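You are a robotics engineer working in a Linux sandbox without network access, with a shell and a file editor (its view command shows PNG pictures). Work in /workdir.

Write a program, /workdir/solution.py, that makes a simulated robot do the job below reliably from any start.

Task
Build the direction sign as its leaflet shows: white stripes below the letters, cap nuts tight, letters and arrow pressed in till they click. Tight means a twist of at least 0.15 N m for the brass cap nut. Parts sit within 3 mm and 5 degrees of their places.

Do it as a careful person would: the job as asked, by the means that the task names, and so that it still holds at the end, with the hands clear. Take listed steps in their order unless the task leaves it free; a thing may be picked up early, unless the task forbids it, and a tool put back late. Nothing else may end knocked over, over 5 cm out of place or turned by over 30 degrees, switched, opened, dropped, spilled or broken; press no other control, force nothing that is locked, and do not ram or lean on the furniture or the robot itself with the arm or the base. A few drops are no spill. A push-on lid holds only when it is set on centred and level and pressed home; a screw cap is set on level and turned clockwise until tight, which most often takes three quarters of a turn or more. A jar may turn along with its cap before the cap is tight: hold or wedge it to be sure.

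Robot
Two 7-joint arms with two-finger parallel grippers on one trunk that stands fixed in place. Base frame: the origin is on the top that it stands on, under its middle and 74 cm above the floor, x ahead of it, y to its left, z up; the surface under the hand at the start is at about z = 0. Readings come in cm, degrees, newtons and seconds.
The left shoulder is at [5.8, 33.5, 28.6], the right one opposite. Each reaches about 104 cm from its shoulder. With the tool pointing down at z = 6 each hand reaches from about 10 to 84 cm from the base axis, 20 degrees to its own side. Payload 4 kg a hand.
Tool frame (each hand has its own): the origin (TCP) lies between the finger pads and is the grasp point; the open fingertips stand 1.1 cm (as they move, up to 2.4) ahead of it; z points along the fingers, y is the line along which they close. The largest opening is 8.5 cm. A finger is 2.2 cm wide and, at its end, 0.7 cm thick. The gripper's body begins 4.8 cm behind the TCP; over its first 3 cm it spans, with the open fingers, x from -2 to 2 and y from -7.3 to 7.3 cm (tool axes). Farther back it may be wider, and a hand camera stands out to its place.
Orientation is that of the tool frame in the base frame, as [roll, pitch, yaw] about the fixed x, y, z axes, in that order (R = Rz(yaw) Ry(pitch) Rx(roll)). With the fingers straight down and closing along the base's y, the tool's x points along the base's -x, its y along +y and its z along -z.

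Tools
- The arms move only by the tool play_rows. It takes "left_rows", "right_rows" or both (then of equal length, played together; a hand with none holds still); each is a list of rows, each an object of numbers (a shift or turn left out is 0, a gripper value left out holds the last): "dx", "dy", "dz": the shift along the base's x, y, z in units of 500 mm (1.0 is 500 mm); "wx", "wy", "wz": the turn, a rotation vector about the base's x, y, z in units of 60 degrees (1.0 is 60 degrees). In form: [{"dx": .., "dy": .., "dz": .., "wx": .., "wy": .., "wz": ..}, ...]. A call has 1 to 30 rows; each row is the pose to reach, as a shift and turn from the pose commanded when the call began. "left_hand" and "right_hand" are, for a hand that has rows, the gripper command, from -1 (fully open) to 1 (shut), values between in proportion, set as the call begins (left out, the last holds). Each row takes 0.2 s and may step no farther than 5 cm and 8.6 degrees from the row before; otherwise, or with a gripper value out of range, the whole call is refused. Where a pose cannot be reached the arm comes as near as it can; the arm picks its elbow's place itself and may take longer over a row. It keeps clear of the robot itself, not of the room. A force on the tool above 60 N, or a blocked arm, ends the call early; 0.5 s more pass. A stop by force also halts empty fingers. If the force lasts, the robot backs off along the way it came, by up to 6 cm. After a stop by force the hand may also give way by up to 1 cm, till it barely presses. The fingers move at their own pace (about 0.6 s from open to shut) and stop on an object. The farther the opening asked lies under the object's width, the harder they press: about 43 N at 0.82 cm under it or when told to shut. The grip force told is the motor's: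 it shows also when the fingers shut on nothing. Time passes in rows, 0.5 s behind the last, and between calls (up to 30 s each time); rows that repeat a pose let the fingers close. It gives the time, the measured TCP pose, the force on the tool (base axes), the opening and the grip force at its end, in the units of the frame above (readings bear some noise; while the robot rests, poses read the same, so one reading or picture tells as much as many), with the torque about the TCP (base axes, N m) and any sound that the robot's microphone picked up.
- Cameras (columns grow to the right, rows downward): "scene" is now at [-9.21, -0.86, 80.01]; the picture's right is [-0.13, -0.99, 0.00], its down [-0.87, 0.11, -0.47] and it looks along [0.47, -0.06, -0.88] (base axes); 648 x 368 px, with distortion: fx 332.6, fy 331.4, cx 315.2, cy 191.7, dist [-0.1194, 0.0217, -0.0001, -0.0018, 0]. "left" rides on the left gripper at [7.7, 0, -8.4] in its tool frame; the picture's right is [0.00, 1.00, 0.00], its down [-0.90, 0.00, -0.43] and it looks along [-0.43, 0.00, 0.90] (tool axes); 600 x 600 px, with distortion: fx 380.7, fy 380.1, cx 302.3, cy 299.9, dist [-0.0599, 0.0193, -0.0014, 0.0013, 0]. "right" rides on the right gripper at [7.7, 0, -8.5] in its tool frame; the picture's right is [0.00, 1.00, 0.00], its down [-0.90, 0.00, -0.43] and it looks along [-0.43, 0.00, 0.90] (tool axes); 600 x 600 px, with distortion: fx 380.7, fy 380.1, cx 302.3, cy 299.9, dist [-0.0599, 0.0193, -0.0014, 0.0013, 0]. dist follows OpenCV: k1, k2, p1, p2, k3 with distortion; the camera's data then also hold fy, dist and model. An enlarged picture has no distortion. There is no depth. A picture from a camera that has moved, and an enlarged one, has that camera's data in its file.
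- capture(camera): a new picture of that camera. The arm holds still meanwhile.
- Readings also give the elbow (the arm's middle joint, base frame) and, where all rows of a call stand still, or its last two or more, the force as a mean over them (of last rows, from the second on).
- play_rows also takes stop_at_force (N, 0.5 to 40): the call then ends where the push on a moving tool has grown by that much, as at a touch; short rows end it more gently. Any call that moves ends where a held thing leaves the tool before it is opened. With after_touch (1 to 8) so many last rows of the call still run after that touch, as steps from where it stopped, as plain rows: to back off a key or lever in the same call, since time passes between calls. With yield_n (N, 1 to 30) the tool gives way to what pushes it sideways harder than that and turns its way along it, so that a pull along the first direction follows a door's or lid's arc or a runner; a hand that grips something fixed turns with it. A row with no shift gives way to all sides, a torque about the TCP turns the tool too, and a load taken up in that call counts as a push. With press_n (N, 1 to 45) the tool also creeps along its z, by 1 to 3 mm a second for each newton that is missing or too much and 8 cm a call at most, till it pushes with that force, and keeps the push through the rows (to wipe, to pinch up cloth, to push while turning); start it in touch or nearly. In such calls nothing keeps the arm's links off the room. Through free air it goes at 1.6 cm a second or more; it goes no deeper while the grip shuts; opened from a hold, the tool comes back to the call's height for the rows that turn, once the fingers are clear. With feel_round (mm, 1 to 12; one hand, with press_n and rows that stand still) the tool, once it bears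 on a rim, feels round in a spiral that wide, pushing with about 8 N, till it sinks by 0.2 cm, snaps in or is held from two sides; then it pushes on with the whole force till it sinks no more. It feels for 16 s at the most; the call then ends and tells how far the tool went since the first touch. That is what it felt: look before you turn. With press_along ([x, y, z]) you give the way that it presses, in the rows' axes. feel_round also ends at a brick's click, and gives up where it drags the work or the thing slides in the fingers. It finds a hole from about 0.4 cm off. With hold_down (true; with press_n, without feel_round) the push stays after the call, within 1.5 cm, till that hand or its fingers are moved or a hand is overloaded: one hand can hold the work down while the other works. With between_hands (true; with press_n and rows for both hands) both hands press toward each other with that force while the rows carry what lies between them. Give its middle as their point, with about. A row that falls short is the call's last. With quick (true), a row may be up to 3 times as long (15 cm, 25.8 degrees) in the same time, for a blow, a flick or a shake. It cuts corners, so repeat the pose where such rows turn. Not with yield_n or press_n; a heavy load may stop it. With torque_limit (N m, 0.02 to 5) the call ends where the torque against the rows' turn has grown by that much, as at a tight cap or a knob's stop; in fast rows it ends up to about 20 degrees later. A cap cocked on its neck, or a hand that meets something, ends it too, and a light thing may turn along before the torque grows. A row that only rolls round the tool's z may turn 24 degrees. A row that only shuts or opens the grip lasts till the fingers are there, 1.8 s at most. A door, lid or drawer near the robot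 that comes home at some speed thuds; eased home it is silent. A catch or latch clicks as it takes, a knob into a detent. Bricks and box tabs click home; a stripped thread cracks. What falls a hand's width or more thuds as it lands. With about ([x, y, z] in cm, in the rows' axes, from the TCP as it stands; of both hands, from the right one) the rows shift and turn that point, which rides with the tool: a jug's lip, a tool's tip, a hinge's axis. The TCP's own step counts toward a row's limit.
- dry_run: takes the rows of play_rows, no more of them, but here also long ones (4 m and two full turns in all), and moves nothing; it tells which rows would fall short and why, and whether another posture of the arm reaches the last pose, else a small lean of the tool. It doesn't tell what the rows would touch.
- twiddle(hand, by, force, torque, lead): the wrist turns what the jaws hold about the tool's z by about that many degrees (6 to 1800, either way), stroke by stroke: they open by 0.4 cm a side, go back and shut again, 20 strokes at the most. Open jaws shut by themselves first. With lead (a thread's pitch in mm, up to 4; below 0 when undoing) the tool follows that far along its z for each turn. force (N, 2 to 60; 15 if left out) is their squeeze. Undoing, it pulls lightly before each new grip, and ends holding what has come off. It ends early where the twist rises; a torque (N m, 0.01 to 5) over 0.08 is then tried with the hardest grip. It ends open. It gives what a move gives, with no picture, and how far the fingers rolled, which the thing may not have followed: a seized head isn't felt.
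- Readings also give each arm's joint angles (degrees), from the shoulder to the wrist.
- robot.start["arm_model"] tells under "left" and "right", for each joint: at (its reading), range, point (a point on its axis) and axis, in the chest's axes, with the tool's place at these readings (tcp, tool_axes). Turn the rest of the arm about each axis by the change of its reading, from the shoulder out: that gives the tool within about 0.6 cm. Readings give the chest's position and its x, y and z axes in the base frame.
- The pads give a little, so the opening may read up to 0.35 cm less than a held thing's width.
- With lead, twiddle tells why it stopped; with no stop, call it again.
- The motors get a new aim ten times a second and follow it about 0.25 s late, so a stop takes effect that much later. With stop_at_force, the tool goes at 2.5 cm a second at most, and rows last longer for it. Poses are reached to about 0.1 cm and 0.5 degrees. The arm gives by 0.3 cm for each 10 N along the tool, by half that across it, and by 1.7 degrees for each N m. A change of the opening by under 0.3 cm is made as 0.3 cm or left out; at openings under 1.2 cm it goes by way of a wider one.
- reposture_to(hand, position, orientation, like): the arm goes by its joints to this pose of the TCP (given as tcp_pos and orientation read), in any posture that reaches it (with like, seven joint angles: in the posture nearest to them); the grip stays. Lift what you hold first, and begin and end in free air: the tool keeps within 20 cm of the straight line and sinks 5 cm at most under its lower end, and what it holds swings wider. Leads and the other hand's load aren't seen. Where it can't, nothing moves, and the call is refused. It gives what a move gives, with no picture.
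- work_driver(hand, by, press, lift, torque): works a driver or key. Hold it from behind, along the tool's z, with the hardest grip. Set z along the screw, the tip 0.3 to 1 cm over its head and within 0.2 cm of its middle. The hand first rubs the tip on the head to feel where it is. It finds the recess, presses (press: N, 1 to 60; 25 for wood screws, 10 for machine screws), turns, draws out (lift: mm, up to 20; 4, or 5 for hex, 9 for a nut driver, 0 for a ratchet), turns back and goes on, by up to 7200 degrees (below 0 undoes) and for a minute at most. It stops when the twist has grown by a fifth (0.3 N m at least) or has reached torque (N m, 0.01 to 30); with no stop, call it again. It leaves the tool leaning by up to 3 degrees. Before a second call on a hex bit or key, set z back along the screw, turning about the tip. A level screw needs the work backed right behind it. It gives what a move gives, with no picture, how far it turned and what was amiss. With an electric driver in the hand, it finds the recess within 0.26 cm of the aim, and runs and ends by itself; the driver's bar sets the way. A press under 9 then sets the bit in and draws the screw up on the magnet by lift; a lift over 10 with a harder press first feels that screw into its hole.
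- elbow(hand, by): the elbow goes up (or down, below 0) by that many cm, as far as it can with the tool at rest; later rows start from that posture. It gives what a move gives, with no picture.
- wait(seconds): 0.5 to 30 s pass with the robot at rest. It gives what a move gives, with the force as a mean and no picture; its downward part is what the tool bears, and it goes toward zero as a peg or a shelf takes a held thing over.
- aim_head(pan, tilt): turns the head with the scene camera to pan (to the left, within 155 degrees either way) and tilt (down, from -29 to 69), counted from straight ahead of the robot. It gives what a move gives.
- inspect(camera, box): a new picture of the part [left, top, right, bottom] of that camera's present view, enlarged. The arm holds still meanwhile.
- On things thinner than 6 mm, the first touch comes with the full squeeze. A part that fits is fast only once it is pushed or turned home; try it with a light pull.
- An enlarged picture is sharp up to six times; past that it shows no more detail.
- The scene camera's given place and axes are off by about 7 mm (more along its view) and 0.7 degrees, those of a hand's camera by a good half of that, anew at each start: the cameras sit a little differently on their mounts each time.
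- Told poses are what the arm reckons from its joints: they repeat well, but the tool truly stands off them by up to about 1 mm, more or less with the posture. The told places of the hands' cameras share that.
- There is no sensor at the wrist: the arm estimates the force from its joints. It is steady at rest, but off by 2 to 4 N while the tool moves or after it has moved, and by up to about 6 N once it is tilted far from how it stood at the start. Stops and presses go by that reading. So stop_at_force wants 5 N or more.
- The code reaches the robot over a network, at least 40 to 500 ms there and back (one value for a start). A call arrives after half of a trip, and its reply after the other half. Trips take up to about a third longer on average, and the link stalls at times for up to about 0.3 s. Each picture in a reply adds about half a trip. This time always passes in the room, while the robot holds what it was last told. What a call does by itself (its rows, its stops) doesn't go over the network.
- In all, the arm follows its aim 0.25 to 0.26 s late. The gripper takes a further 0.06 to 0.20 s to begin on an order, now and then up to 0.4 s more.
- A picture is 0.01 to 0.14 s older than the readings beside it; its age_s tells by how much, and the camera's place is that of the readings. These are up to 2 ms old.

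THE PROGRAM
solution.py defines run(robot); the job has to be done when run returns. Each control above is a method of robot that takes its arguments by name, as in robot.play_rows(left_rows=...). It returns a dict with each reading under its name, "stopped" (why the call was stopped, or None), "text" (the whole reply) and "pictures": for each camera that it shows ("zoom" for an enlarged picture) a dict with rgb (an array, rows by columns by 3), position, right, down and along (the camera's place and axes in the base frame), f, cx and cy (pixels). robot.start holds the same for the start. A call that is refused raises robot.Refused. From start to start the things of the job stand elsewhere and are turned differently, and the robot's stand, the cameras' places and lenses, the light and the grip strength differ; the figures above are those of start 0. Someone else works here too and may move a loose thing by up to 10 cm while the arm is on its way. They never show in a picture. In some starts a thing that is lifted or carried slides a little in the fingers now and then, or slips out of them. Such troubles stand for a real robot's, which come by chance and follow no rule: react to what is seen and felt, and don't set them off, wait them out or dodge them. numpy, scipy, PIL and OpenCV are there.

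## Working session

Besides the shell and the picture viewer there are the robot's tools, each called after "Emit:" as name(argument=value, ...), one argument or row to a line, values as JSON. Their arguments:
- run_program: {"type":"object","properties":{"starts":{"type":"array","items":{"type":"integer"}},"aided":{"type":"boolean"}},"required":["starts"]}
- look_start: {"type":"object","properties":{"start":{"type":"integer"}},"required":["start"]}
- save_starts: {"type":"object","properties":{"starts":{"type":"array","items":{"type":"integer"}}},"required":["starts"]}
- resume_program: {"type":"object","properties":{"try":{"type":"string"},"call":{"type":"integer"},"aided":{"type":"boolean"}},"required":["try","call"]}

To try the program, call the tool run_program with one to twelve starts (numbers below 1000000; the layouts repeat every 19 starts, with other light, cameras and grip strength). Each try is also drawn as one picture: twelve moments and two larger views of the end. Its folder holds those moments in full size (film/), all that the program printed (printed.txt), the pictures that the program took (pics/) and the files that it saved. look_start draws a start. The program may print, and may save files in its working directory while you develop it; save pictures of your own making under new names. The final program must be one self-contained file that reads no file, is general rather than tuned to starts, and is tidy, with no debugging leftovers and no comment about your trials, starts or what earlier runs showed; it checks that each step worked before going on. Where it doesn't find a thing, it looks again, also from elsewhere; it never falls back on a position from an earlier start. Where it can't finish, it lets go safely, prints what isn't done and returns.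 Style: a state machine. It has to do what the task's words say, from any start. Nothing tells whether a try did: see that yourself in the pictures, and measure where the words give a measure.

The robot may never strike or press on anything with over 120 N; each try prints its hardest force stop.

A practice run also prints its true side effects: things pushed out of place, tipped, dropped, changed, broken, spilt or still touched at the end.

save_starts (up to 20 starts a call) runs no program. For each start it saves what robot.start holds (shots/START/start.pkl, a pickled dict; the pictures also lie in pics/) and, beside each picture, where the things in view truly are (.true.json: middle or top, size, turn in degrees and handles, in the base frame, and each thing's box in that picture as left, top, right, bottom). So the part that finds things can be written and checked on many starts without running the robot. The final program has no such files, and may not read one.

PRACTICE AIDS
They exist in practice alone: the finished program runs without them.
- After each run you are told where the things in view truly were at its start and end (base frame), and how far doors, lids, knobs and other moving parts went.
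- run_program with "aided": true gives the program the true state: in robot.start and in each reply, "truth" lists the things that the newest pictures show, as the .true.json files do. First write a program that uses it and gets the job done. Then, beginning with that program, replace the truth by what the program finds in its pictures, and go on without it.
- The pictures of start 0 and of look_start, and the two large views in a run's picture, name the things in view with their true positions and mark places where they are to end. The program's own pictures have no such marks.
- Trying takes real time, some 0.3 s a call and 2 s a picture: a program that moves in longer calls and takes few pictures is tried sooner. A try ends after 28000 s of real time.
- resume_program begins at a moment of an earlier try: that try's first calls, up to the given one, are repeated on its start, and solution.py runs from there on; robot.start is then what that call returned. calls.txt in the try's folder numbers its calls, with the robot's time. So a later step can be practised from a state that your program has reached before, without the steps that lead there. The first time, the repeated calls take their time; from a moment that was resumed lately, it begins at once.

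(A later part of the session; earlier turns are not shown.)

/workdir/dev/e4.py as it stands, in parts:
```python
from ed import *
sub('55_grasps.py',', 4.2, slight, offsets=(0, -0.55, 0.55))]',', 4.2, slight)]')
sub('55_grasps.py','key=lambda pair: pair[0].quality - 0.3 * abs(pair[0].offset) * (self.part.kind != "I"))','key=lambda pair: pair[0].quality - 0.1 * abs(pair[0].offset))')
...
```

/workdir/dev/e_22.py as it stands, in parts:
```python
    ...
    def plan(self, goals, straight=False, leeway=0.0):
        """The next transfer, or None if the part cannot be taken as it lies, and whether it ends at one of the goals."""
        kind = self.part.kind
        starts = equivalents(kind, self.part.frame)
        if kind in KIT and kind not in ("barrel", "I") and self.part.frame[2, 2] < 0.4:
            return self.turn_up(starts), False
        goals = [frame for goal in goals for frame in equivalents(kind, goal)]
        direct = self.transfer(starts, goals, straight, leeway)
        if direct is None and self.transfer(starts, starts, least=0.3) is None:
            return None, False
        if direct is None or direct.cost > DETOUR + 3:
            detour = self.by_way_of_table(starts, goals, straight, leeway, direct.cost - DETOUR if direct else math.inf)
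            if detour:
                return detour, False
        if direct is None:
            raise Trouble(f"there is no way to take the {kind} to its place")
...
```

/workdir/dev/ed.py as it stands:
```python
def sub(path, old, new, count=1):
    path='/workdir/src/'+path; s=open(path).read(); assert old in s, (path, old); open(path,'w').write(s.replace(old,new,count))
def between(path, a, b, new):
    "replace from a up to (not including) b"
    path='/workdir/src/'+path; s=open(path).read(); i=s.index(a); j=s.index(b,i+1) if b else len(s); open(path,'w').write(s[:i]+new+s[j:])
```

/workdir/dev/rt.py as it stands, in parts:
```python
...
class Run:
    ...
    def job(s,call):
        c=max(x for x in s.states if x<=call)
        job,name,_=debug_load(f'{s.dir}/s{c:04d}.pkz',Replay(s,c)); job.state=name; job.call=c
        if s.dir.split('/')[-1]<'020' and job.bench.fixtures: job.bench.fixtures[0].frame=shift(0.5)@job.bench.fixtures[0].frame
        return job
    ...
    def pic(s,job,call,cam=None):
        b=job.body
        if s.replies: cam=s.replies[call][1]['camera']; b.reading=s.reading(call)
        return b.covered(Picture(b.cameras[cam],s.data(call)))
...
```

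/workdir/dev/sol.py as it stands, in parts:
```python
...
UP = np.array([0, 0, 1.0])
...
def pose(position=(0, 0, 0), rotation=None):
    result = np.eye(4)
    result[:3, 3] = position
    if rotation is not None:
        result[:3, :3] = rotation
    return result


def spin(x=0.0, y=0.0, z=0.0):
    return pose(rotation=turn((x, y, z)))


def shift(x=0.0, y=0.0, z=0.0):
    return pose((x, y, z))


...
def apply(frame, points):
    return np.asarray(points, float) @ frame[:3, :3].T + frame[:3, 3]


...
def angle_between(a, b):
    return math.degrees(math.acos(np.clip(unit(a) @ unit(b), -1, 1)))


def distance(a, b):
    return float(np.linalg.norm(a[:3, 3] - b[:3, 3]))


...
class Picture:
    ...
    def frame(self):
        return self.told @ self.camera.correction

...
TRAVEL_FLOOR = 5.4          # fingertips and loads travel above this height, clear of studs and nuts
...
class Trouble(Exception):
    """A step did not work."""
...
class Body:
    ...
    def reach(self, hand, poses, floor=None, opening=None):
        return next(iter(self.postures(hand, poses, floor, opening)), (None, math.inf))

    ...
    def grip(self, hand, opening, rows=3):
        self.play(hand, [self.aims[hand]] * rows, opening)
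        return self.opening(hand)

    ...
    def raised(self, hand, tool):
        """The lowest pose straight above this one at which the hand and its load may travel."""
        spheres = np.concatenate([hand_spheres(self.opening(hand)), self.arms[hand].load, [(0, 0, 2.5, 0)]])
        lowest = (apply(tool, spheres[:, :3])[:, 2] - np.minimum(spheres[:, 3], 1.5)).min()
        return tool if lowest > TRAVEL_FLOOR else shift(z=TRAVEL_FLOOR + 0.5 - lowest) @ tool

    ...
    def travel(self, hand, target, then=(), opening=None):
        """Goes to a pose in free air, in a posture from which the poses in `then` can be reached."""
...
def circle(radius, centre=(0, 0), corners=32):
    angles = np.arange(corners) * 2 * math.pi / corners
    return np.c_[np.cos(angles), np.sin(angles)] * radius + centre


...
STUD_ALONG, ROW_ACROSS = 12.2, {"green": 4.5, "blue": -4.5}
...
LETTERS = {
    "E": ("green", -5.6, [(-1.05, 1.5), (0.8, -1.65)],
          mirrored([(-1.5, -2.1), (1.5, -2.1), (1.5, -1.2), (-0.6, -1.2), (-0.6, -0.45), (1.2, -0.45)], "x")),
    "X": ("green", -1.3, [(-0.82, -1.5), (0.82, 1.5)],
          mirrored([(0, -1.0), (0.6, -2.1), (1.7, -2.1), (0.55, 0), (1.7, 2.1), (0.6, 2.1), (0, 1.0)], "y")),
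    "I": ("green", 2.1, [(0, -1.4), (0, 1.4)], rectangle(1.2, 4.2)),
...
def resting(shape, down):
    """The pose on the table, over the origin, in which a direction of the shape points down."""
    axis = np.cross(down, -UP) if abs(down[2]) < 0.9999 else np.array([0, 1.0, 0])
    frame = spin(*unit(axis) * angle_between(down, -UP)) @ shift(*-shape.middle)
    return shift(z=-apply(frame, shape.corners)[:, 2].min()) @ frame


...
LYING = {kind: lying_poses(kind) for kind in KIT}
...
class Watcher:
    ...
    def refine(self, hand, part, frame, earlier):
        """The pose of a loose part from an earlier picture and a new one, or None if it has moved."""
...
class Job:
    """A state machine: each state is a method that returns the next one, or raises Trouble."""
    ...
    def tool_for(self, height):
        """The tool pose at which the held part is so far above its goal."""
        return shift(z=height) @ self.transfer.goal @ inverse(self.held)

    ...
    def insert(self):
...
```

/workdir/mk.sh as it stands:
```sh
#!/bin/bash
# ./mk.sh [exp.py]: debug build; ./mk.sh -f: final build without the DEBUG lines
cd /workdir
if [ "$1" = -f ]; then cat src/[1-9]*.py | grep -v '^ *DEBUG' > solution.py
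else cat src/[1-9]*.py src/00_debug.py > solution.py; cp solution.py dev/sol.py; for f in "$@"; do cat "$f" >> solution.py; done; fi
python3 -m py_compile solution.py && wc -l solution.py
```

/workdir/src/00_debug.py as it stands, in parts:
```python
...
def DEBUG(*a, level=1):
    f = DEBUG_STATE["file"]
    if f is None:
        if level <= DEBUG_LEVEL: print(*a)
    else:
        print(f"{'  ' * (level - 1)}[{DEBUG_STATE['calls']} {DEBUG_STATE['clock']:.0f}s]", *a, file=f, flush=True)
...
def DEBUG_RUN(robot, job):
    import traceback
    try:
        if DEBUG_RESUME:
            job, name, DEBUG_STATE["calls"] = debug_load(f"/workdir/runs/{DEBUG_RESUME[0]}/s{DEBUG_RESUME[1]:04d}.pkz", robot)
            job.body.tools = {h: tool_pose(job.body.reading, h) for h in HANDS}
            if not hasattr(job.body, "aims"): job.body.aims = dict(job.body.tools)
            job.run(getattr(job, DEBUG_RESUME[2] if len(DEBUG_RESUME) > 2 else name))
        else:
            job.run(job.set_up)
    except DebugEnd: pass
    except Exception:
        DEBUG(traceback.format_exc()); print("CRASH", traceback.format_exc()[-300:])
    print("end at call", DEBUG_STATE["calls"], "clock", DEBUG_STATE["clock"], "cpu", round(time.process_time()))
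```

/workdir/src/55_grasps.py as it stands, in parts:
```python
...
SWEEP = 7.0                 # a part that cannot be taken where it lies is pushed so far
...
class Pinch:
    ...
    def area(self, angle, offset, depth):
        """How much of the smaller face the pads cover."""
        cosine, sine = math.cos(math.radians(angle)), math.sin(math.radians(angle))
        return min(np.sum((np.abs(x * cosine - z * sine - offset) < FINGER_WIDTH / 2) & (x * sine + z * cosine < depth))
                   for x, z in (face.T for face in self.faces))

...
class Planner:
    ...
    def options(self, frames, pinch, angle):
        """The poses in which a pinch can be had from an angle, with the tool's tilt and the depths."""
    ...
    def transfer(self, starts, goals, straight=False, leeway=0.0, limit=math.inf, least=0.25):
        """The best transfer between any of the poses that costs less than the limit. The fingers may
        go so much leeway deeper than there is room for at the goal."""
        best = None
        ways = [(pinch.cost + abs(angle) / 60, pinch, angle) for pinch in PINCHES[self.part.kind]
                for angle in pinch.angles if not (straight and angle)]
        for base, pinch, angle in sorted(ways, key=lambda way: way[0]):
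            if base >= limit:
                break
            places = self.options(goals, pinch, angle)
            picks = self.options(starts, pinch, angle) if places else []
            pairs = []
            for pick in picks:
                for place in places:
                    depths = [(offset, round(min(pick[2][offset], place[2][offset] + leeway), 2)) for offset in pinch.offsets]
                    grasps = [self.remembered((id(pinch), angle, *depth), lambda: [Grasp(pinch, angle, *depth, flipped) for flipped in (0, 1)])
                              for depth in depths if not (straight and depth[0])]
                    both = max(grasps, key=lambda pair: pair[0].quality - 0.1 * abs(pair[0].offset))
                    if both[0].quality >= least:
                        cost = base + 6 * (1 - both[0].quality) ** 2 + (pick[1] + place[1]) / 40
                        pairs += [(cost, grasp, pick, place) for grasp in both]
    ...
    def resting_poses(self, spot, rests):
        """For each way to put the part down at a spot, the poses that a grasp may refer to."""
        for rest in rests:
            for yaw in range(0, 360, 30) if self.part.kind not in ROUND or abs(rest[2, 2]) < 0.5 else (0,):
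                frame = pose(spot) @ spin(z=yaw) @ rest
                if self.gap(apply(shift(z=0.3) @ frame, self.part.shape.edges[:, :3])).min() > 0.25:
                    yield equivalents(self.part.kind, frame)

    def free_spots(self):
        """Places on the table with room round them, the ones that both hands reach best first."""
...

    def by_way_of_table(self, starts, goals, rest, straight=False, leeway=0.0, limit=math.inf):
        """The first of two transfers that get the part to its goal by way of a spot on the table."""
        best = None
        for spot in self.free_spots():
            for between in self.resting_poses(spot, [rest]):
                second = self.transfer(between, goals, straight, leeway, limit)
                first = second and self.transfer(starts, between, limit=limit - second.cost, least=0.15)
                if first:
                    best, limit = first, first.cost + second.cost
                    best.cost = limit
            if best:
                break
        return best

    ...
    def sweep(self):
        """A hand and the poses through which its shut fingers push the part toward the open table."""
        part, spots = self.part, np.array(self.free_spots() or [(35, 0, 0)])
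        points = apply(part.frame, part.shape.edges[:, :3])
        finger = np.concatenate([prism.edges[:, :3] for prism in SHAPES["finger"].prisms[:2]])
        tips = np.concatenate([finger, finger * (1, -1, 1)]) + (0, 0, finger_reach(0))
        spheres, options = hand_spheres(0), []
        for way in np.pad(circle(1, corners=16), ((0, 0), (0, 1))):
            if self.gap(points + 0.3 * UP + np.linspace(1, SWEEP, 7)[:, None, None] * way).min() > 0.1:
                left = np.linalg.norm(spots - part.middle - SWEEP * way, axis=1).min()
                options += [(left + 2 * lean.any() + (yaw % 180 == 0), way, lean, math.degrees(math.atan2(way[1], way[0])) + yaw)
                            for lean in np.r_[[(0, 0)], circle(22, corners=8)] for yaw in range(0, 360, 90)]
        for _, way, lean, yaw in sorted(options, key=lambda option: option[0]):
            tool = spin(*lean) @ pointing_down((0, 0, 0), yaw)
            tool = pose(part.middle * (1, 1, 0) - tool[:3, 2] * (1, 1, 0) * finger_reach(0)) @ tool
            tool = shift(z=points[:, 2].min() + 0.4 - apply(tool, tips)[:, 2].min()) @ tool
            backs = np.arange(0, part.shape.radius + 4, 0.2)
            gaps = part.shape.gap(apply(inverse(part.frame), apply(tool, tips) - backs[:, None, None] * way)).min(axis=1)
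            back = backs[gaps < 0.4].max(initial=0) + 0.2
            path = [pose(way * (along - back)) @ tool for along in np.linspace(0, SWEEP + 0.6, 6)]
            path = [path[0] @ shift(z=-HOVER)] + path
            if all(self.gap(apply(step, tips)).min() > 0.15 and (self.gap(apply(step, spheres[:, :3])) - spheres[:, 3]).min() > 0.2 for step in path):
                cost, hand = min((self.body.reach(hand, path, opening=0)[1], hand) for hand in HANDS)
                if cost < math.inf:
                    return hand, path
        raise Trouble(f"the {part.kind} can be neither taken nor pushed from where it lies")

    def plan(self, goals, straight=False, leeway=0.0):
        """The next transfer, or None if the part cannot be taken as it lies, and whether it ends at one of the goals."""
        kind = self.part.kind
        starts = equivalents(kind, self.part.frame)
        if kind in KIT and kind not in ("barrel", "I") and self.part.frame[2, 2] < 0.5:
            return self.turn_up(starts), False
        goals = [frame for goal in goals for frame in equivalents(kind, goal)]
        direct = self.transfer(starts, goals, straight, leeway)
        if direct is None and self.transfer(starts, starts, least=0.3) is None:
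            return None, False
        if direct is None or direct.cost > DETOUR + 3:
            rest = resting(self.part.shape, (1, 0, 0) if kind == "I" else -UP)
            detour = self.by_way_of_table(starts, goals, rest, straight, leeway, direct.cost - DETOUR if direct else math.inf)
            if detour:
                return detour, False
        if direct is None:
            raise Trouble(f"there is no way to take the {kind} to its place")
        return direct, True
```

```bash
cd /workdir/dev && python3 - <<'EOF'
from ed import *
f='55_grasps.py'
between(f,'''    def by_way_of_table(''','''        finger = np.concatenate''','''    def by_way_of_table(self, starts, goals, straight, leeway, limit):
        """The first of two transfers that get the part to its goal by way of a spot on the table."""
        best, rest = None, resting(self.part.shape, (1, 0, 0) if self.part.kind == "I" else -UP)
        for spot in self.free_spots():
            for between in self.resting_poses(spot, [rest]):
                second = self.transfer(between, goals, straight, leeway, limit)
                first = second and self.transfer(starts, between, limit=limit - second.cost, least=0.15)
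                if first:
                    best, limit = first, first.cost + second.cost
                    best.cost = limit
            if best:
                break
        return best

    def turn_up(self, starts):
        """A transfer to the table that brings a part that has fallen over nearer to upright: to a stable pose,
        else to one from which it topples the right way."""
        usual, leaning, rare = LYING[self.part.kind]
        toppling = [resting(self.part.shape, (*side, -0.09)) for side in circle(1, corners=4)]
        tilt = angle_between(starts[0][:3, 2], UP)
        for rests, spot in itertools.product((usual[:1] + rare, leaning + toppling), self.free_spots()[:3]):
            rests = [rest for rest in rests if 45 < tilt - angle_between(rest[:3, 2], UP) < 100]
            best = self.transfer(starts, sum(self.resting_poses(spot, rests), []), least=0.15)
            if best:
                return best
        return None

    def sweep(self):
        """A hand and the poses through which its shut fingers push the part toward the open table.
        A letter that stands on edge is pushed over onto its pins."""
        part, spots = self.part, np.array(self.free_spots() or [(35, 0, 0)])
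        points = apply(part.frame, part.shape.edges[:, :3])
        on_edge = part.kind in LETTERS and part.kind != "I" and abs(part.frame[2, 2]) < 0.5
        level = points[:, 2].min() + (0.6 * np.ptp(points[:, 2]) if on_edge else 0.4)
''')
sub(f,'''            rest = resting(self.part.shape, (1, 0, 0) if kind == "I" else -UP)
            detour = self.by_way_of_table(starts, goals, rest, straight''','''            detour = self.by_way_of_table(starts, goals, straight''')
sub(f,'''shift(z=points[:, 2].min() + 0.4 - apply''','''shift(z=level - apply''')
sub(f,'''                left = np.linalg.norm(spots - part.middle - SWEEP * way, axis=1).min()
''','''                left = np.linalg.norm(spots - part.middle - SWEEP * way, axis=1).min() + 60 * on_edge * (way @ part.frame[:3, 2])
''')
sub(f,'''        best = None
        ways = [(pinch.cost + abs(angle) / 60, pinch, angle)''','''        best = None
        ways = [(pinch.cost + abs(angle) / 60, pinch, angle)''')
sub(f,'''            places = self.options(goals, pinch, angle)
            picks = self.options(starts, pinch, angle) if places else []
''','''            picks = self.options(starts, pinch, angle)
            places = self.options(goals, pinch, angle) if any(pinch.area(angle, *depth) >= least * pinch.best for pick in picks for depth in pick[2].items()) else []
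''')
EOF
cd .. && ./mk.sh && cd dev; (timeout 560 python3 q23.py nut T W) > /tmp/a.txt 2>&1 & timeout 560 python3 q23.py arrow > /tmp/b.txt 2>&1; wait; cat /tmp/a.txt /tmp/b.txt; ls ../exp; cat ../exp/r.py
```

```text
2724 solution.py
nut 90 [-1.  0.] ['0:w2.19a-45q0.29', 'F:w2.19a0q0.83'] 1
nut 180 [-0.  0.] ['90:w2.19a-135q0.54', '0:w2.19a-45q0.29', 'F:w2.19a0q0.83'] 2
T 56 [-0.8  0.3] ['0:w4.2a-45q0.54', 'F:w4.2a0q0.83'] 1
T 56 [0.8 0.3] ['0:w4.2a45q0.54', 'F:w4.2a0q0.83'] 1
T 67 [ 0.  -0.9] ['sweep [5. 5.] lean 0', '0:w0.9a-24q1.00', 'F:w4.2a0q0.83'] 1
T 90 [-0.9  0.3] ['sweep [ 5. -5.] lean 0', 'sweep [ 0. -8.] lean 0'] 1
T 90 [0. 1.] ['27:w0.9a62q1.00', 'F:w4.2a0q0.83'] 1
T 90 [ 0. -1.] ['0:w0.9a-45q1.00', 'F:w4.2a0q0.83'] 0
T 180 [-0.  0.] ['90:w0.9a-135q0.36', '0:w0.9a-45q1.00', 'F:w4.2a0q0.83'] 1
T 90 [0.9 0.3] ['sweep [5. 5.] lean 0', 'sweep [ 0. -8.] lean 0'] 1
W 64 [0.9 0.2] ['0:w4.2a24q1.00', 'F:w4.2a0q0.83'] 1
W 180 [-0.  0.] ['90:w4.2a-135q0.21', '0:w4.2a-45q1.00', 'F:w4.2a0q0.83'] 1
W 90 [ 0. -1.] ['sweep [3. 7.] lean 0', 'sweep [0. 8.] lean 0'] 1
W 90 [-1.   0.2] ['sweep [-3.  7.] lean 0', 'sweep [-3.  7.] lean 0'] 2
W 90 [1.  0.2] ['27:w4.2a62q1.00', 'F:w4.2a0q0.83'] 1
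W 90 [0. 1.] ['0:w5.2a45q1.00', 'F:w4.2a0q0.83'] 0
arrow 90 [1. 0.] ['sweep [3. 7.] lean 0', 'sweep [0. 8.] lean 0'] 5
arrow 90 [0.4 0.9] ['sweep [-5. -5.] lean 0', 'sweep [-7. -3.] lean 22'] 2
arrow 90 [-0.6  0.8] ['sweep [ 7. -3.] lean 0', 'sweep [ 7. -3.] lean 0'] 1
arrow 180 [-0.  0.] ['sweep [3. 7.] lean 0', '90:w1.2a135q0.42', '0:w1.2a45q1.00', 'F:w1.2a0q0.83'] 2
arrow 90 [-0.6 -0.8] ['sweep [ 7. -3.] lean 0', 'sweep [ 7. -3.] lean 0'] 1
arrow 90 [ 0.4 -0.9] ['sweep [0. 8.] lean 0', 'sweep [0. 8.] lean 0'] 1
e1.py
e2.py
e3.py
r.py
DEBUG_RESUME=("017_start0",552)
```

```bash
cd /workdir && cat > exp/drop.py <<'EOF'

# practice only: lets parts fall on their way, to try the recovery
_aim, _dropped, _rng = Job.aim, {}, None
def aim(self):
    global _rng
    body, hand, kind = self.body, self.hand, self.part.kind
    if _rng is None: _rng = np.random.default_rng(int(abs(self.bench.plate.frame[0, 3]) * 1e4) + DROP_SEED)
    first = kind not in _dropped; _dropped[kind] = 1
    if first and _rng.uniform() < DROP_P.get(kind, DROP_P["letter"]) and distance(body.tool(hand), self.tool_for(0)) > 8:
        tool = body.tool(hand)
        for _ in range(20):
            f = _rng.uniform(0.1, 0.9)
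            target = pose((self.tool_for(0) - tool)[:3, 3] * (f, f, 0) + (0, 0, _rng.uniform(1, 6))) @ tool
            if kind not in ROW_ACROSS: target = target @ spin(*_rng.uniform(-55, 55, 2))
            target = body.raised(hand, target)
            if body.reach(hand, [target], TRAVEL_FLOOR)[0] is not None:
                body.travel(hand, target); body.grip(hand, 8.4, 3)
                DEBUG("TESTDROP", kind, target[:3, 3].round(1))
                raise Trouble("test drop")
    return _aim(self)
Job.aim = aim
DROP_SEED, DROP_P = 0, {"letter": 0.6, "nut": 0.5, "barrel": 0.3, "green": 0.15, "blue": 0.15}
EOF
python3 - <<'EOF'
import sys; sys.path.insert(0,'/workdir/dev')
from ed import *
sub('00_debug.py','''"cpu", round(time.process_time()))''','''"cpu", round(time.process_time()), "MB", __import__("resource").getrusage(0).ru_maxrss // 1024)''')
EOF
./mk.sh exp/drop.py; cd dev; cat > q24.py <<'EOF'
from rt import *
# replays recorded `take` states through the new refine
sol.DEBUG_LEVEL=0
def go(nm):
    r=Run(nm); out=[]
    for l in open(r.dir+'/log.txt'):
        if '] refined' not in l: continue
        c=int(l[1:].split()[0]); kind=l.split()[3]
        if kind not in (*LETTERS,'nut'): continue
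        j=r.job(c-1); pic=r.pic(j,c); j.body.view_of=lambda *a:pic
        got=[]; sol.DEBUG=lambda *a,**k: got.append(a)
        f=j.watcher.refine(j.hand,j.part,j.transfer.start,j.first_view)
        a=got[-1]; m,ns,no=a[5],a[6],a[7]
        rest=max(np.r_[m[:ns],m[ns+no:]]); over=max(m[ns:ns+no],default=-999)
        out.append(f"{kind}:{rest:.0f}/{over:.0f}"+('!!' if over>rest else ''))
    print(nm,*out,flush=True)
for s in sys.argv[1:]: go('021_start'+s)
EOF
sed -i '1a import sys' q24.py; python3 q24.py 1 10 11 13 14 > /tmp/a.txt 2>&1 & python3 q24.py 15 16 17 18 12 > /tmp/b.txt 2>&1; wait; cat /tmp/a.txt /tmp/b.txt
```

```text
2746 solution.py
021_start1 nut:61/9 nut:75/53 nut:55/29 nut:66/39 nut:70/59 nut:67/22 I:113/1 I:159/27 I:170/33 I:148/22 I:154/22 I:151/20 I:129/13 I:130/6 I:150/26 I:151/22 I:143/15 I:142/11 I:137/14 I:135/9 I:155/21 I:155/21 E:236/112 X:207/114 T:163/-181 W:299/-317 C:207/-227 arrow:234/71 arrow:213/108
021_start10 nut:78/37 nut:68/43 nut:73/57 nut:73/63 I:136/9 I:136/13 E:176/-255 X:147/27 T:218/-209 W:301/-176 C:182/-182 arrow:104/-9
021_start11 nut:70/43 nut:72/53 nut:66/46 nut:66/42 I:129/-16 I:24/-112 I:148/-6 E:242/-30 X:260/162 T:126/-289 W:316/-173 C:224/72 arrow:159/51
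021_start13 nut:82/49 nut:76/66 nut:69/35 nut:63/38 nut:67/38 I:104/3 E:274/164 X:271/-411 X:236/141 T:144/-251 W:221/-519 arrow:184/76
021_start14 nut:64/45 nut:64/41 nut:59/34 nut:65/46 I:192/57 I:195/56 E:192/-278 X:145/-214 T:128/-180 W:287/-328 C:82/-143 arrow:55/-55 arrow:156/48 arrow:121/17
021_start15 nut:60/35 nut:71/40 nut:67/31 nut:53/19 I:65/-72 I:152/16 E:226/112 X:173/-236 T:168/72 W:235/-229 C:183/-229 arrow:161/39
021_start16 nut:62/26 nut:66/39 nut:70/32 nut:70/36 nut:72/33 nut:59/22 nut:70/60 nut:48/61!! nut:67/92!! nut:71/105!! nut:79/102!! nut:63/84!! nut:76/106!! nut:74/110!! nut:69/93!! nut:73/100!! nut:66/91!! nut:69/95!! nut:58/79!!
021_start17 nut:73/46 nut:68/26 nut:68/35 nut:73/24 nut:75/40 I:153/12 I:155/5 E:279/153 X:195/85 T:178/-178 W:340/-330 C:195/-285 arrow:155/32
021_start18 nut:65/44 nut:46/8 nut:57/20 nut:73/34 I:133/-3 E:283/152 X:193/-317 T:-66/-199 T:153/-194 T:160/-193 W:229/-251 C:160/-319 arrow:120/-40
021_start12 nut:64/51 nut:62/41 nut:72/58
```

Emit:
run_program(
  starts=[2,3,4,5,6,8,9,12,13,15],
  aided=true,
)

```text
start 2: the program ran to its end; ended at 1667 s after 969 calls; force stops 0; side effects: none; picture: runs/022_start2/film.png
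truly, at the start (base frame, cm): dark sign backplate middle [31.7, -8.5, 2.2], turned -89.0 degrees; green sign slat middle [37.2, -38.0, 1.9], turned 0.0 degrees; blue sign slat middle [37.2, -47.0, 1.9], turned 0.0 degrees; standoff barrel middle [44.9, 11.0, 0.9], turned 56.0 degrees; standoff barrel middle [11.6, 3.8, 0.9], turned -41.0 degrees; standoff barrel middle [17.9, 2.4, 0.9], turned 74.0 degrees; standoff barrel middle [11.0, 8.9, 0.9], turned -98.0 degrees; brass cap nut middle [10.2, -11.1, 0.7], turned -139.0 degrees; brass cap nut middle [16.5, -11.6, 0.7], turned 106.0 degrees; brass cap nut middle [28.0, -56.3, 0.7], turned 41.0 degrees; brass cap nut middle [43.4, -29.9, 0.7], turned 165.0 degrees; white letter e middle [46.3, 1.1, 1.0], turned -7.0 degrees; white letter x middle [34.6, 41.1, 1.0], turned -86.0 degrees; white letter i middle [49.0, 40.4, 0.6], turned 52.0 degrees; white letter t middle [20.3, 21.3, 0.8], turned -57.0 degrees; white letter w middle [59.7, 23.8, 0.9], turned 61.0 degrees
truly, at the end (base frame, cm): dark sign backplate middle [31.8, -8.7, 2.2], turned -89.0 degrees; green sign slat middle [36.2, -8.6, 3.3], turned -89.0 degrees; blue sign slat middle [27.2, -8.8, 3.3], turned -89.0 degrees; brass cap nut middle [27.5, -21.0, 4.3], turned -149.0 degrees; brass cap nut middle [27.0, 3.4, 4.3], turned 124.0 degrees; brass cap nut middle [36.0, 3.6, 4.3], turned 141.0 degrees; brass cap nut middle [36.5, -20.8, 4.3], turned -179.0 degrees; white letter e middle [36.1, -3.0, 3.8], turned -89.0 degrees; white letter x middle [36.2, -7.3, 3.8], turned -89.0 degrees; white letter i middle [36.3, -10.7, 3.8], turned 92.0 degrees; white letter t middle [36.4, -14.0, 3.8], turned -88.0 degrees; white letter w middle [27.1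, -3.6, 3.8], turned -89.0 degrees; white letter c middle [27.2, -8.9, 3.8], turned -89.0 degrees; white pinned arrow middle [27.2, -14.5, 4.6], turned -89.0 degrees
The sign is built.
troubles 5
end at call 969 clock 1666.8 cpu 154 MB 353

start 3: the program ran to its end; ended at 697 s after 293 calls; force stops 0; side effects: none; picture: runs/022_start3/film.png
truly, at the start (base frame, cm): dark sign backplate middle [33.2, -2.5, 2.2], turned -90.0 degrees; green sign slat middle [37.2, -33.0, 1.9], turned 0.0 degrees; blue sign slat middle [37.2, -42.0, 1.9], turned 0.0 degrees; standoff barrel middle [16.0, 11.2, 0.9], turned -31.0 degrees; standoff barrel middle [21.1, 12.7, 0.9], turned -75.0 degrees; standoff barrel middle [40.7, 46.9, 0.9], turned 48.0 degrees; standoff barrel middle [32.1, 42.8, 0.9], turned 73.0 degrees; brass cap nut middle [15.7, -4.1, 0.7], turned 8.0 degrees; brass cap nut middle [30.0, -23.3, 0.7], turned 134.0 degrees; brass cap nut middle [28.1, -48.9, 0.7], turned 58.0 degrees; brass cap nut middle [45.4, -14.1, 0.7], turned 6.0 degrees; white letter e middle [9.1, 17.0, 1.0], turned 20.0 degrees; white letter x middle [15.8, 16.0, 1.0], turned -99.0 degrees; white letter i middle [47.4, 8.5, 0.6], turned 158.0 degrees; white letter t middle [21.0, 23.1, 0.8], turned -179.0 degrees; white letter w middle [22.7, 41.8, 0.9], turned 0.0 degrees
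truly, at the end (base frame, cm): dark sign backplate middle [33.2, -2.5, 2.2], turned -90.0 degrees; green sign slat middle [37.2, -33.0, 1.9], turned 0.0 degrees; blue sign slat middle [37.2, -42.0, 1.9], turned 0.0 degrees; standoff barrel middle [37.8, -14.7, 2.1], turned -30.0 degrees; standoff barrel middle [28.8, 9.7, 2.1], turned -74.0 degrees; standoff barrel middle [37.7, 9.6, 2.1], turned 48.0 degrees; standoff barrel middle [51.9, 25.1, 0.9], turned -91.0 degrees; brass cap nut middle [15.7, -4.1, 0.7], turned 8.0 degrees; brass cap nut middle [30.0, -23.3, 0.7], turned 134.0 degrees; brass cap nut middle [28.1, -48.9, 0.7], turned 58.0 degrees; brass cap nut middle [45.4, -14.1, 0.7], turned 6.0 degrees; white letter e middle [9.1, 17.0, 1.0], turned 20.0 degrees; white letter x middle [15.8, 16.0, 1.0], turned -99.0 degrees; white letter i middle [47.4, 8.5, 0.6], turned 158.0 degrees; white letter t middle [21.0, 23.1, 0.8], turned -179.0 degrees; white letter w middle [22.7, 41.8, 0.9], turned 0.0 degrees
Not done: 1 barrel not built in; 1 green not built in; 1 blue not built in; 4 nut not built in; 1 I not built in; 1 E not built in; 1 X not built in; 1 T not built in; 1 W not built in; 1 C not built in; 1 arrow not built in. The last trouble: there is no way to take the barrel to its place.
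troubles 10
end at call 293 clock 696.8 cpu 183 MB 364

start 4: the program ran to its end; ended at 4403 s after 1802 calls; force stops 0; side effects: none; picture: runs/022_start4/film.png
truly, at the start (base frame, cm): dark sign backplate middle [32.1, -7.0, 2.2], turned -91.0 degrees; green sign slat middle [27.2, -38.0, 1.9], turned 0.0 degrees; blue sign slat middle [27.2, -47.0, 1.9], turned 0.0 degrees; standoff barrel middle [13.1, -17.8, 0.9], turned -14.0 degrees; standoff barrel middle [14.2, 33.7, 0.9], turned 76.0 degrees; standoff barrel middle [6.4, 7.6, 0.9], turned 89.0 degrees; standoff barrel middle [43.9, 23.0, 0.9], turned -134.0 degrees; brass cap nut middle [14.6, -27.3, 0.7], turned 118.0 degrees; brass cap nut middle [24.6, -32.8, 0.7], turned 9.0 degrees; brass cap nut middle [35.8, -30.4, 0.7], turned -57.0 degrees; white letter e middle [17.9, -2.0, 1.0], turned -82.0 degrees; white letter x middle [1.8, 13.5, 1.0], turned -86.0 degrees; white letter i middle [46.5, 28.0, 0.6], turned -111.0 degrees; white letter t middle [12.4, 4.0, 0.8], turned -86.0 degrees; white letter w middle [16.1, 12.9, 1.2], turned -49.0 degrees; white letter c middle [9.4, -10.5, 0.9], turned 25.0 degrees
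truly, at the end (base frame, cm): dark sign backplate middle [32.1, -6.9, 2.2], turned -91.0 degrees; green sign slat middle [36.6, -6.9, 3.3], turned -91.0 degrees; blue sign slat middle [27.6, -6.8, 3.3], turned -91.0 degrees; brass cap nut middle [27.8, 5.4, 4.3], turned 113.0 degrees; brass cap nut middle [36.8, 5.3, 4.3], turned 141.0 degrees; brass cap nut middle [36.4, -19.1, 4.3], turned -4.0 degrees; brass cap nut middle [27.4, -19.0, 4.3], turned -62.0 degrees; white letter e middle [20.5, -2.0, 1.0], turned 1.0 degrees; white letter x middle [36.6, -5.6, 3.8], turned -91.0 degrees; white letter i middle [46.0, 13.9, 0.6], turned -105.0 degrees; white letter t middle [36.6, -12.3, 3.8], turned -90.0 degrees; white letter w middle [20.9, -1.6, 2.2], turned -145.0 degrees; white letter c middle [27.6, -6.9, 3.8], turned -91.0 degrees; white pinned arrow middle [19.2, 39.1, 1.0], turned -11.0 degrees
Not done: 1 I not built in; 1 E not built in; 1 W not built in; 1 arrow not built in. The last trouble: the fingers touched something.
troubles 31
end at call 1802 clock 4402.9 cpu 466 MB 357

start 5: the program ran to its end; ended at 867 s after 412 calls; force stops 0; side effects: none; picture: runs/022_start5/film.png
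truly, at the start (base frame, cm): dark sign backplate middle [34.9, -18.4, 2.2], turned 93.0 degrees; green sign slat middle [37.2, -43.0, 1.9], turned 0.0 degrees; blue sign slat middle [37.2, -52.0, 1.9], turned 0.0 degrees; standoff barrel middle [19.2, -17.1, 0.9], turned -96.0 degrees; standoff barrel middle [17.0, 4.4, 0.9], turned 144.0 degrees; standoff barrel middle [61.2, 20.1, 0.9], turned -177.0 degrees; standoff barrel middle [48.8, -11.3, 0.9], turned 179.0 degrees; brass cap nut middle [19.6, -27.9, 0.7], turned 96.0 degrees; brass cap nut middle [48.8, 0.6, 0.7], turned -136.0 degrees; brass cap nut middle [14.0, -12.7, 0.7], turned -163.0 degrees; brass cap nut middle [30.4, -59.6, 0.7], turned -107.0 degrees; white letter e middle [15.9, 11.6, 1.0], turned 4.0 degrees; white letter x middle [9.4, 15.4, 1.0], turned 110.0 degrees; white letter i middle [7.9, 9.2, 0.6], turned 15.0 degrees; white letter t middle [39.6, 2.7, 0.8], turned -81.0 degrees; white letter w middle [53.9, 26.2, 0.9], turned -51.0 degrees
truly, at the end (base frame, cm): dark sign backplate middle [34.9, -18.4, 2.2], turned 93.0 degrees; green sign slat middle [37.8, -37.7, 0.3], turned 1.0 degrees; blue sign slat middle [37.2, -52.0, 1.9], turned 0.0 degrees; standoff barrel middle [29.8, -6.4, 2.1], turned -95.0 degrees; standoff barrel middle [40.0, -30.4, 2.1], turned -84.0 degrees; standoff barrel middle [31.1, -30.8, 2.1], turned -174.0 degrees; standoff barrel middle [38.8, -6.0, 2.1], turned -179.0 degrees; brass cap nut middle [19.6, -27.9, 0.7], turned 96.0 degrees; brass cap nut middle [48.8, 0.6, 0.7], turned -136.0 degrees; brass cap nut middle [14.0, -12.7, 0.7], turned -163.0 degrees; brass cap nut middle [30.4, -59.6, 0.7], turned -107.0 degrees; white letter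 e middle [15.9, 11.6, 1.0], turned 4.0 degrees; white letter x middle [9.4, 15.4, 1.0], turned 110.0 degrees; white letter i middle [7.9, 9.2, 0.6], turned 15.0 degrees; white letter t middle [39.6, 2.7, 0.8], turned -81.0 degrees; white letter w middle [53.9, 26.2, 0.9], turned -51.0 degrees
Not done: 1 green not built in; 1 blue not built in; 4 nut not built in; 1 I not built in; 1 E not built in; 1 X not built in; 1 T not built in; 1 W not built in; 1 C not built in; 1 arrow not built in. The last trouble: the green can be neither taken nor pushed from where it lies.
troubles 15
end at call 412 clock 867.2 cpu 155 MB 357

start 6: the program ran to its end; ended at 1493 s after 744 calls; force stops 0; side effects: none; picture: runs/022_start6/film.png
truly, at the start (base frame, cm): dark sign backplate middle [21.8, -14.0, 2.2], turned 96.0 degrees; green sign slat middle [37.2, -43.0, 1.9], turned 0.0 degrees; blue sign slat middle [37.2, -52.0, 1.9], turned 0.0 degrees; standoff barrel middle [34.9, 5.8, 0.9], turned -40.0 degrees; standoff barrel middle [44.4, -7.4, 0.9], turned 165.0 degrees; standoff barrel middle [53.8, 20.3, 0.9], turned 45.0 degrees; standoff barrel middle [39.8, 8.0, 0.9], turned 2.0 degrees; brass cap nut middle [37.6, -17.0, 0.7], turned 6.0 degrees; brass cap nut middle [35.8, -4.1, 0.7], turned 4.0 degrees; brass cap nut middle [5.0, -21.9, 0.7], turned -145.0 degrees; brass cap nut middle [44.7, -21.4, 0.7], turned -179.0 degrees; white letter e middle [18.2, 20.3, 1.0], turned 160.0 degrees; white letter x middle [15.9, 6.6, 1.0], turned -21.0 degrees; white letter i middle [43.9, 31.4, 0.6], turned -86.0 degrees; white letter t middle [9.2, 20.0, 0.8], turned 174.0 degrees; white letter w middle [32.2, 33.3, 0.9], turned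 -118.0 degrees
truly, at the end (base frame, cm): dark sign backplate middle [21.9, -13.8, 2.2], turned 96.0 degrees; green sign slat middle [26.4, -13.4, 3.3], turned -84.0 degrees; blue sign slat middle [17.4, -14.3, 3.3], turned -84.0 degrees; brass cap nut middle [27.6, -25.5, 4.3], turned -7.0 degrees; brass cap nut middle [25.1, -1.2, 4.3], turned -10.0 degrees; brass cap nut middle [46.0, 1.2, 1.1], turned 4.0 degrees; brass cap nut middle [18.6, -26.4, 4.3], turned 166.0 degrees; white letter e middle [18.2, 20.3, 1.0], turned 160.0 degrees; white letter x middle [15.9, 6.6, 1.0], turned -21.0 degrees; white letter i middle [43.9, 31.4, 0.6], turned -86.0 degrees; white letter t middle [9.2, 20.0, 0.8], turned 174.0 degrees; white letter w middle [32.2, 33.3, 0.9], turned -118.0 degrees; white letter c middle [48.7, 1.4, 0.9], turned 9.0 degrees; white pinned arrow middle [40.0, -27.2, 1.0], turned 175.0 degrees
Not done: 1 nut not built in; 1 I not built in; 1 E not built in; 1 X not built in; 1 T not built in; 1 W not built in; 1 C not built in; 1 arrow not built in. The last trouble: the nut can be neither taken nor pushed from where it lies.
troubles 14
end at call 744 clock 1492.9 cpu 188 MB 365

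start 8: the program ran to its end; ended at 677 s after 369 calls; force stops 0; side effects: none; picture: runs/022_start8/film.png
truly, at the start (base frame, cm): dark sign backplate middle [32.9, -13.5, 2.2], turned -92.0 degrees; green sign slat middle [37.2, -43.0, 1.9], turned 0.0 degrees; blue sign slat middle [37.2, -52.0, 1.9], turned 0.0 degrees; standoff barrel middle [19.1, 18.2, 0.9], turned 171.0 degrees; standoff barrel middle [50.2, -6.1, 0.9], turned 2.0 degrees; standoff barrel middle [48.3, 33.1, 0.9], turned 80.0 degrees; standoff barrel middle [31.6, 34.5, 0.9], turned 157.0 degrees; brass cap nut middle [22.3, -33.1, 0.7], turned -52.0 degrees; brass cap nut middle [46.3, -10.1, 0.7], turned -127.0 degrees; brass cap nut middle [36.8, -37.8, 0.7], turned 45.0 degrees; brass cap nut middle [16.4, -22.2, 0.7], turned 2.0 degrees; white letter e middle [22.0, 35.3, 1.0], turned -147.0 degrees; white letter x middle [47.7, -0.1, 1.0], turned 5.0 degrees; white letter i middle [42.4, 6.6, 0.6], turned -147.0 degrees; white letter t middle [18.7, 3.4, 0.8], turned -54.0 degrees; white letter w middle [39.7, 29.2, 1.3], turned 167.0 degrees
truly, at the end (base frame, cm): dark sign backplate middle [33.0, -13.6, 2.2], turned -92.0 degrees; green sign slat middle [37.2, -43.0, 1.9], turned 0.0 degrees; blue sign slat middle [37.2, -52.0, 1.9], turned 0.0 degrees; standoff barrel middle [29.0, -1.2, 2.1], turned 174.0 degrees; standoff barrel middle [37.1, -25.9, 2.1], turned -12.0 degrees; standoff barrel middle [38.0, -1.6, 2.1], turned 79.0 degrees; standoff barrel middle [28.0, -25.6, 2.1], turned -37.0 degrees; brass cap nut middle [22.3, -33.1, 0.7], turned -52.0 degrees; brass cap nut middle [46.3, -10.1, 0.7], turned -127.0 degrees; brass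 cap nut middle [36.8, -37.8, 0.7], turned 45.0 degrees; brass cap nut middle [16.4, -22.2, 0.7], turned 2.0 degrees; white letter e middle [22.0, 35.3, 1.0], turned -147.0 degrees; white letter x middle [47.7, -0.1, 1.0], turned 5.0 degrees; white letter i middle [42.4, 6.6, 0.6], turned -147.0 degrees; white letter t middle [18.7, 3.4, 0.8], turned -54.0 degrees; white letter w middle [39.7, 29.2, 1.3], turned 167.0 degrees
Not done: 1 green not built in; 1 blue not built in; 4 nut not built in; 1 I not built in; 1 E not built in; 1 X not built in; 1 T not built in; 1 W not built in; 1 C not built in; 1 arrow not built in. The last trouble: the green is not where it was.
troubles 14
end at call 369 clock 677.1 cpu 94 MB 353

start 9: the program ran to its end; ended at 2304 s after 1186 calls; force stops 1, the hardest at 63 N; side effects: none; picture: runs/022_start9/film.png
truly, at the start (base frame, cm): dark sign backplate middle [34.2, -13.6, 2.2], turned -92.0 degrees; green sign slat middle [37.2, -43.0, 1.9], turned 0.0 degrees; blue sign slat middle [37.2, -52.0, 1.9], turned 0.0 degrees; standoff barrel middle [47.9, -9.1, 0.9], turned -25.0 degrees; standoff barrel middle [6.0, 14.5, 0.9], turned -158.0 degrees; standoff barrel middle [36.5, 32.1, 0.9], turned 18.0 degrees; standoff barrel middle [20.2, 18.9, 0.9], turned 29.0 degrees; brass cap nut middle [25.3, -32.2, 0.7], turned 14.0 degrees; brass cap nut middle [12.0, -20.8, 0.7], turned 144.0 degrees; brass cap nut middle [43.4, -57.1, 0.7], turned 176.0 degrees; brass cap nut middle [12.9, -9.2, 0.7], turned 135.0 degrees; white letter e middle [24.7, 29.8, 0.9], turned 65.0 degrees; white letter x middle [20.6, 7.7, 1.0], turned -64.0 degrees; white letter i middle [56.1, 30.1, 0.6], turned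 82.0 degrees; white letter t middle [19.9, -3.7, 0.8], turned 140.0 degrees; white letter w middle [13.0, 3.6, 0.9], turned 83.0 degrees
truly, at the end (base frame, cm): dark sign backplate middle [34.3, -13.6, 2.2], turned -91.0 degrees; green sign slat middle [38.8, -13.6, 3.3], turned -91.0 degrees; blue sign slat middle [29.7, -13.4, 3.3], turned -91.0 degrees; brass cap nut middle [38.5, -25.9, 4.3], turned 2.0 degrees; brass cap nut middle [29.5, -25.7, 4.3], turned 115.0 degrees; brass cap nut middle [39.0, -1.5, 4.3], turned 169.0 degrees; brass cap nut middle [30.0, -1.3, 4.3], turned 151.0 degrees; white letter e middle [38.9, -8.0, 3.8], turned -91.0 degrees; white letter x middle [35.4, -12.3, 4.0], turned -170.0 degrees; white letter i middle [38.7, -15.7, 3.8], turned -91.0 degrees; white letter t middle [38.7, -19.0, 3.8], turned -91.0 degrees; white letter w middle [29.8, -8.2, 3.8], turned -91.0 degrees; white letter c middle [29.7, -13.5, 3.8], turned -91.0 degrees; white pinned arrow middle [29.6, -19.2, 3.8], turned -91.0 degrees
Not done: 1 X not built in. The last trouble: test drop.
troubles 11
end at call 1186 clock 2304.4 cpu 273 MB 391

start 12: the program ran to its end; ended at 2256 s after 1272 calls; force stops 0; side effects: none; picture: runs/022_start12/film.png
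truly, at the start (base frame, cm): dark sign backplate middle [22.4, -0.3, 2.2], turned -3.0 degrees; green sign slat middle [32.2, -33.0, 1.9], turned 0.0 degrees; blue sign slat middle [32.2, -42.0, 1.9], turned 0.0 degrees; standoff barrel middle [56.7, 20.9, 0.9], turned 137.0 degrees; standoff barrel middle [21.1, 42.7, 0.9], turned -38.0 degrees; standoff barrel middle [32.6, -15.4, 0.9], turned 81.0 degrees; standoff barrel middle [49.0, 23.4, 0.9], turned 63.0 degrees; brass cap nut middle [27.5, -25.5, 0.7], turned 28.0 degrees; brass cap nut middle [36.5, -26.3, 0.7], turned -102.0 degrees; brass cap nut middle [37.2, -15.3, 0.7], turned 153.0 degrees; brass cap nut middle [22.9, -19.8, 0.7], turned 164.0 degrees; white letter e middle [34.1, 46.1, 1.0], turned 16.0 degrees; white letter x middle [35.8, 38.8, 1.0], turned 96.0 degrees; white letter i middle [50.8, 29.7, 0.6], turned 38.0 degrees; white letter t middle [17.1, 35.8, 0.8], turned 12.0 degrees; white letter w middle [45.3, 40.0, 0.9], turned -159.0 degrees
truly, at the end (base frame, cm): dark sign backplate middle [26.4, 1.0, 2.2], turned -2.0 degrees; green sign slat middle [26.5, 5.4, 3.3], turned -2.0 degrees; blue sign slat middle [26.2, -3.5, 3.3], turned -2.0 degrees; brass cap nut middle [14.1, -3.0, 4.3], turned -49.0 degrees; brass cap nut middle [38.8, 5.0, 4.3], turned -141.0 degrees; brass cap nut middle [38.4, -4.0, 4.3], turned -176.0 degrees; brass cap nut middle [14.4, 5.9, 4.3], turned -124.0 degrees; white letter e middle [21.0, 5.7, 3.8], turned -2.0 degrees; white letter x middle [25.2, 5.5, 3.8], turned -2.0 degrees; white letter i middle [28.6, 5.4, 3.8], turned -2.0 degrees; white letter t middle [17.1, 35.8, 0.8], turned 12.0 degrees; white letter w middle [21.0, -3.3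, 3.8], turned -2.0 degrees; white letter c middle [26.3, -3.5, 3.8], turned -2.0 degrees; white pinned arrow middle [32.0, -3.8, 3.8], turned -2.0 degrees
Not done: 1 T not built in. The last trouble: the T can be neither taken nor pushed from where it lies.
troubles 20
end at call 1272 clock 2256.0 cpu 297 MB 353

start 13: the program ran to its end; ended at 4885 s after 2125 calls; force stops 0; side effects: none; picture: runs/022_start13/film.png
truly, at the start (base frame, cm): dark sign backplate middle [31.2, -2.2, 2.2], turned -84.0 degrees; green sign slat middle [37.2, -33.0, 1.9], turned 0.0 degrees; blue sign slat middle [37.2, -42.0, 1.9], turned 0.0 degrees; standoff barrel middle [44.6, 14.6, 0.9], turned 1.0 degrees; standoff barrel middle [46.8, 10.5, 0.9], turned -135.0 degrees; standoff barrel middle [53.3, 42.0, 0.9], turned 150.0 degrees; standoff barrel middle [5.9, 20.5, 0.9], turned 11.0 degrees; brass cap nut middle [9.6, -22.5, 0.7], turned 140.0 degrees; brass cap nut middle [46.3, -4.5, 0.7], turned 42.0 degrees; brass cap nut middle [11.7, -13.4, 0.7], turned 25.0 degrees; brass cap nut middle [38.0, -24.2, 0.7], turned -98.0 degrees; white letter e middle [41.7, 19.1, 1.0], turned 98.0 degrees; white letter x middle [21.1, 37.2, 1.0], turned 130.0 degrees; white letter i middle [40.1, 43.6, 0.6], turned -170.0 degrees; white letter t middle [16.7, 23.4, 0.8], turned 84.0 degrees; white letter w middle [24.1, 45.0, 0.9], turned 133.0 degrees
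truly, at the end (base frame, cm): dark sign backplate middle [31.1, -2.2, 2.2], turned -83.0 degrees; green sign slat middle [35.6, -1.8, 3.3], turned -83.0 degrees; blue sign slat middle [26.7, -2.8, 3.3], turned -83.0 degrees; brass cap nut middle [28.1, -14.9, 4.3], turned -174.0 degrees; brass cap nut middle [37.0, -13.8, 4.3], turned 25.0 degrees; brass cap nut middle [34.2, 10.4, 4.3], turned -98.0 degrees; brass cap nut middle [25.2, 9.4, 4.3], turned -111.0 degrees; white letter e middle [44.0, 7.4, 1.5], turned 89.0 degrees; white letter x middle [35.4, -0.5, 3.8], turned -83.0 degrees; white letter i middle [35.8, -3.8, 3.8], turned 96.0 degrees; white letter t middle [31.3, 5.6, 2.3], turned -59.0 degrees; white letter w middle [26.1, 2.4, 3.8], turned -83.0 degrees; white letter c middle [65.0, 25.8, 0.9], turned 19.0 degrees; white pinned arrow middle [27.4, -8.6, 3.8], turned -83.0 degrees
Not done: 1 E not built in; 1 T not built in; 1 C not built in. The last trouble: the C can be neither taken nor pushed from where it lies.
troubles 22
end at call 2125 clock 4884.5 cpu 610 MB 406

start 15: the program ran to its end; ended at 1800 s after 1013 calls; force stops 1, the hardest at 60 N; side effects: none; picture: runs/022_start15/film.png
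truly, at the start (base frame, cm): dark sign backplate middle [34.9, -26.5, 2.2], turned -98.0 degrees; green sign slat middle [37.2, -53.0, 1.9], turned 0.0 degrees; blue sign slat middle [37.2, -62.0, 1.9], turned 0.0 degrees; standoff barrel middle [20.5, -32.4, 0.9], turned -112.0 degrees; standoff barrel middle [16.0, -29.9, 0.9], turned 59.0 degrees; standoff barrel middle [33.1, 22.0, 0.9], turned 15.0 degrees; standoff barrel middle [15.1, -24.7, 0.9], turned 89.0 degrees; brass cap nut middle [45.9, -71.2, 0.7], turned -121.0 degrees; brass cap nut middle [19.7, -15.6, 0.7], turned -154.0 degrees; white letter e middle [26.3, 25.3, 1.0], turned -83.0 degrees; white letter x middle [52.0, 16.5, 1.1], turned 173.0 degrees; white letter i middle [20.2, 9.4, 0.6], turned -47.0 degrees; white letter t middle [50.4, 4.0, 1.6], turned 151.0 degrees; white letter w middle [10.9, -2.5, 0.9], turned 67.0 degrees; white letter c middle [46.2, 23.7, 0.9], turned 118.0 degrees; white pinned arrow middle [19.2, -8.9, 1.0], turned 67.0 degrees
truly, at the end (base frame, cm): dark sign backplate middle [35.0, -26.6, 2.2], turned -98.0 degrees; green sign slat middle [39.4, -27.2, 3.3], turned -98.0 degrees; blue sign slat middle [30.5, -26.0, 3.3], turned -98.0 degrees; brass cap nut middle [37.8, -39.3, 4.3], turned -135.0 degrees; brass cap nut middle [28.9, -38.1, 4.3], turned -56.0 degrees; brass cap nut middle [32.3, -13.9, 4.3], turned -163.0 degrees; brass cap nut middle [41.2, -15.1, 4.3], turned -48.0 degrees; white letter e middle [40.2, -21.6, 3.8], turned -98.0 degrees; white letter x middle [39.6, -25.9, 3.8], turned -98.0 degrees; white letter i middle [39.2, -29.3, 3.8], turned -98.0 degrees; white letter t middle [38.7, -32.5, 3.8], turned -98.0 degrees;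 white letter w middle [31.2, -20.8, 3.8], turned -98.0 degrees; white letter c middle [30.5, -26.1, 3.8], turned -98.0 degrees; white pinned arrow middle [29.6, -31.4, 4.6], turned -97.0 degrees
The sign is built.
troubles 5
end at call 1013 clock 1800.0 cpu 164 MB 353
```

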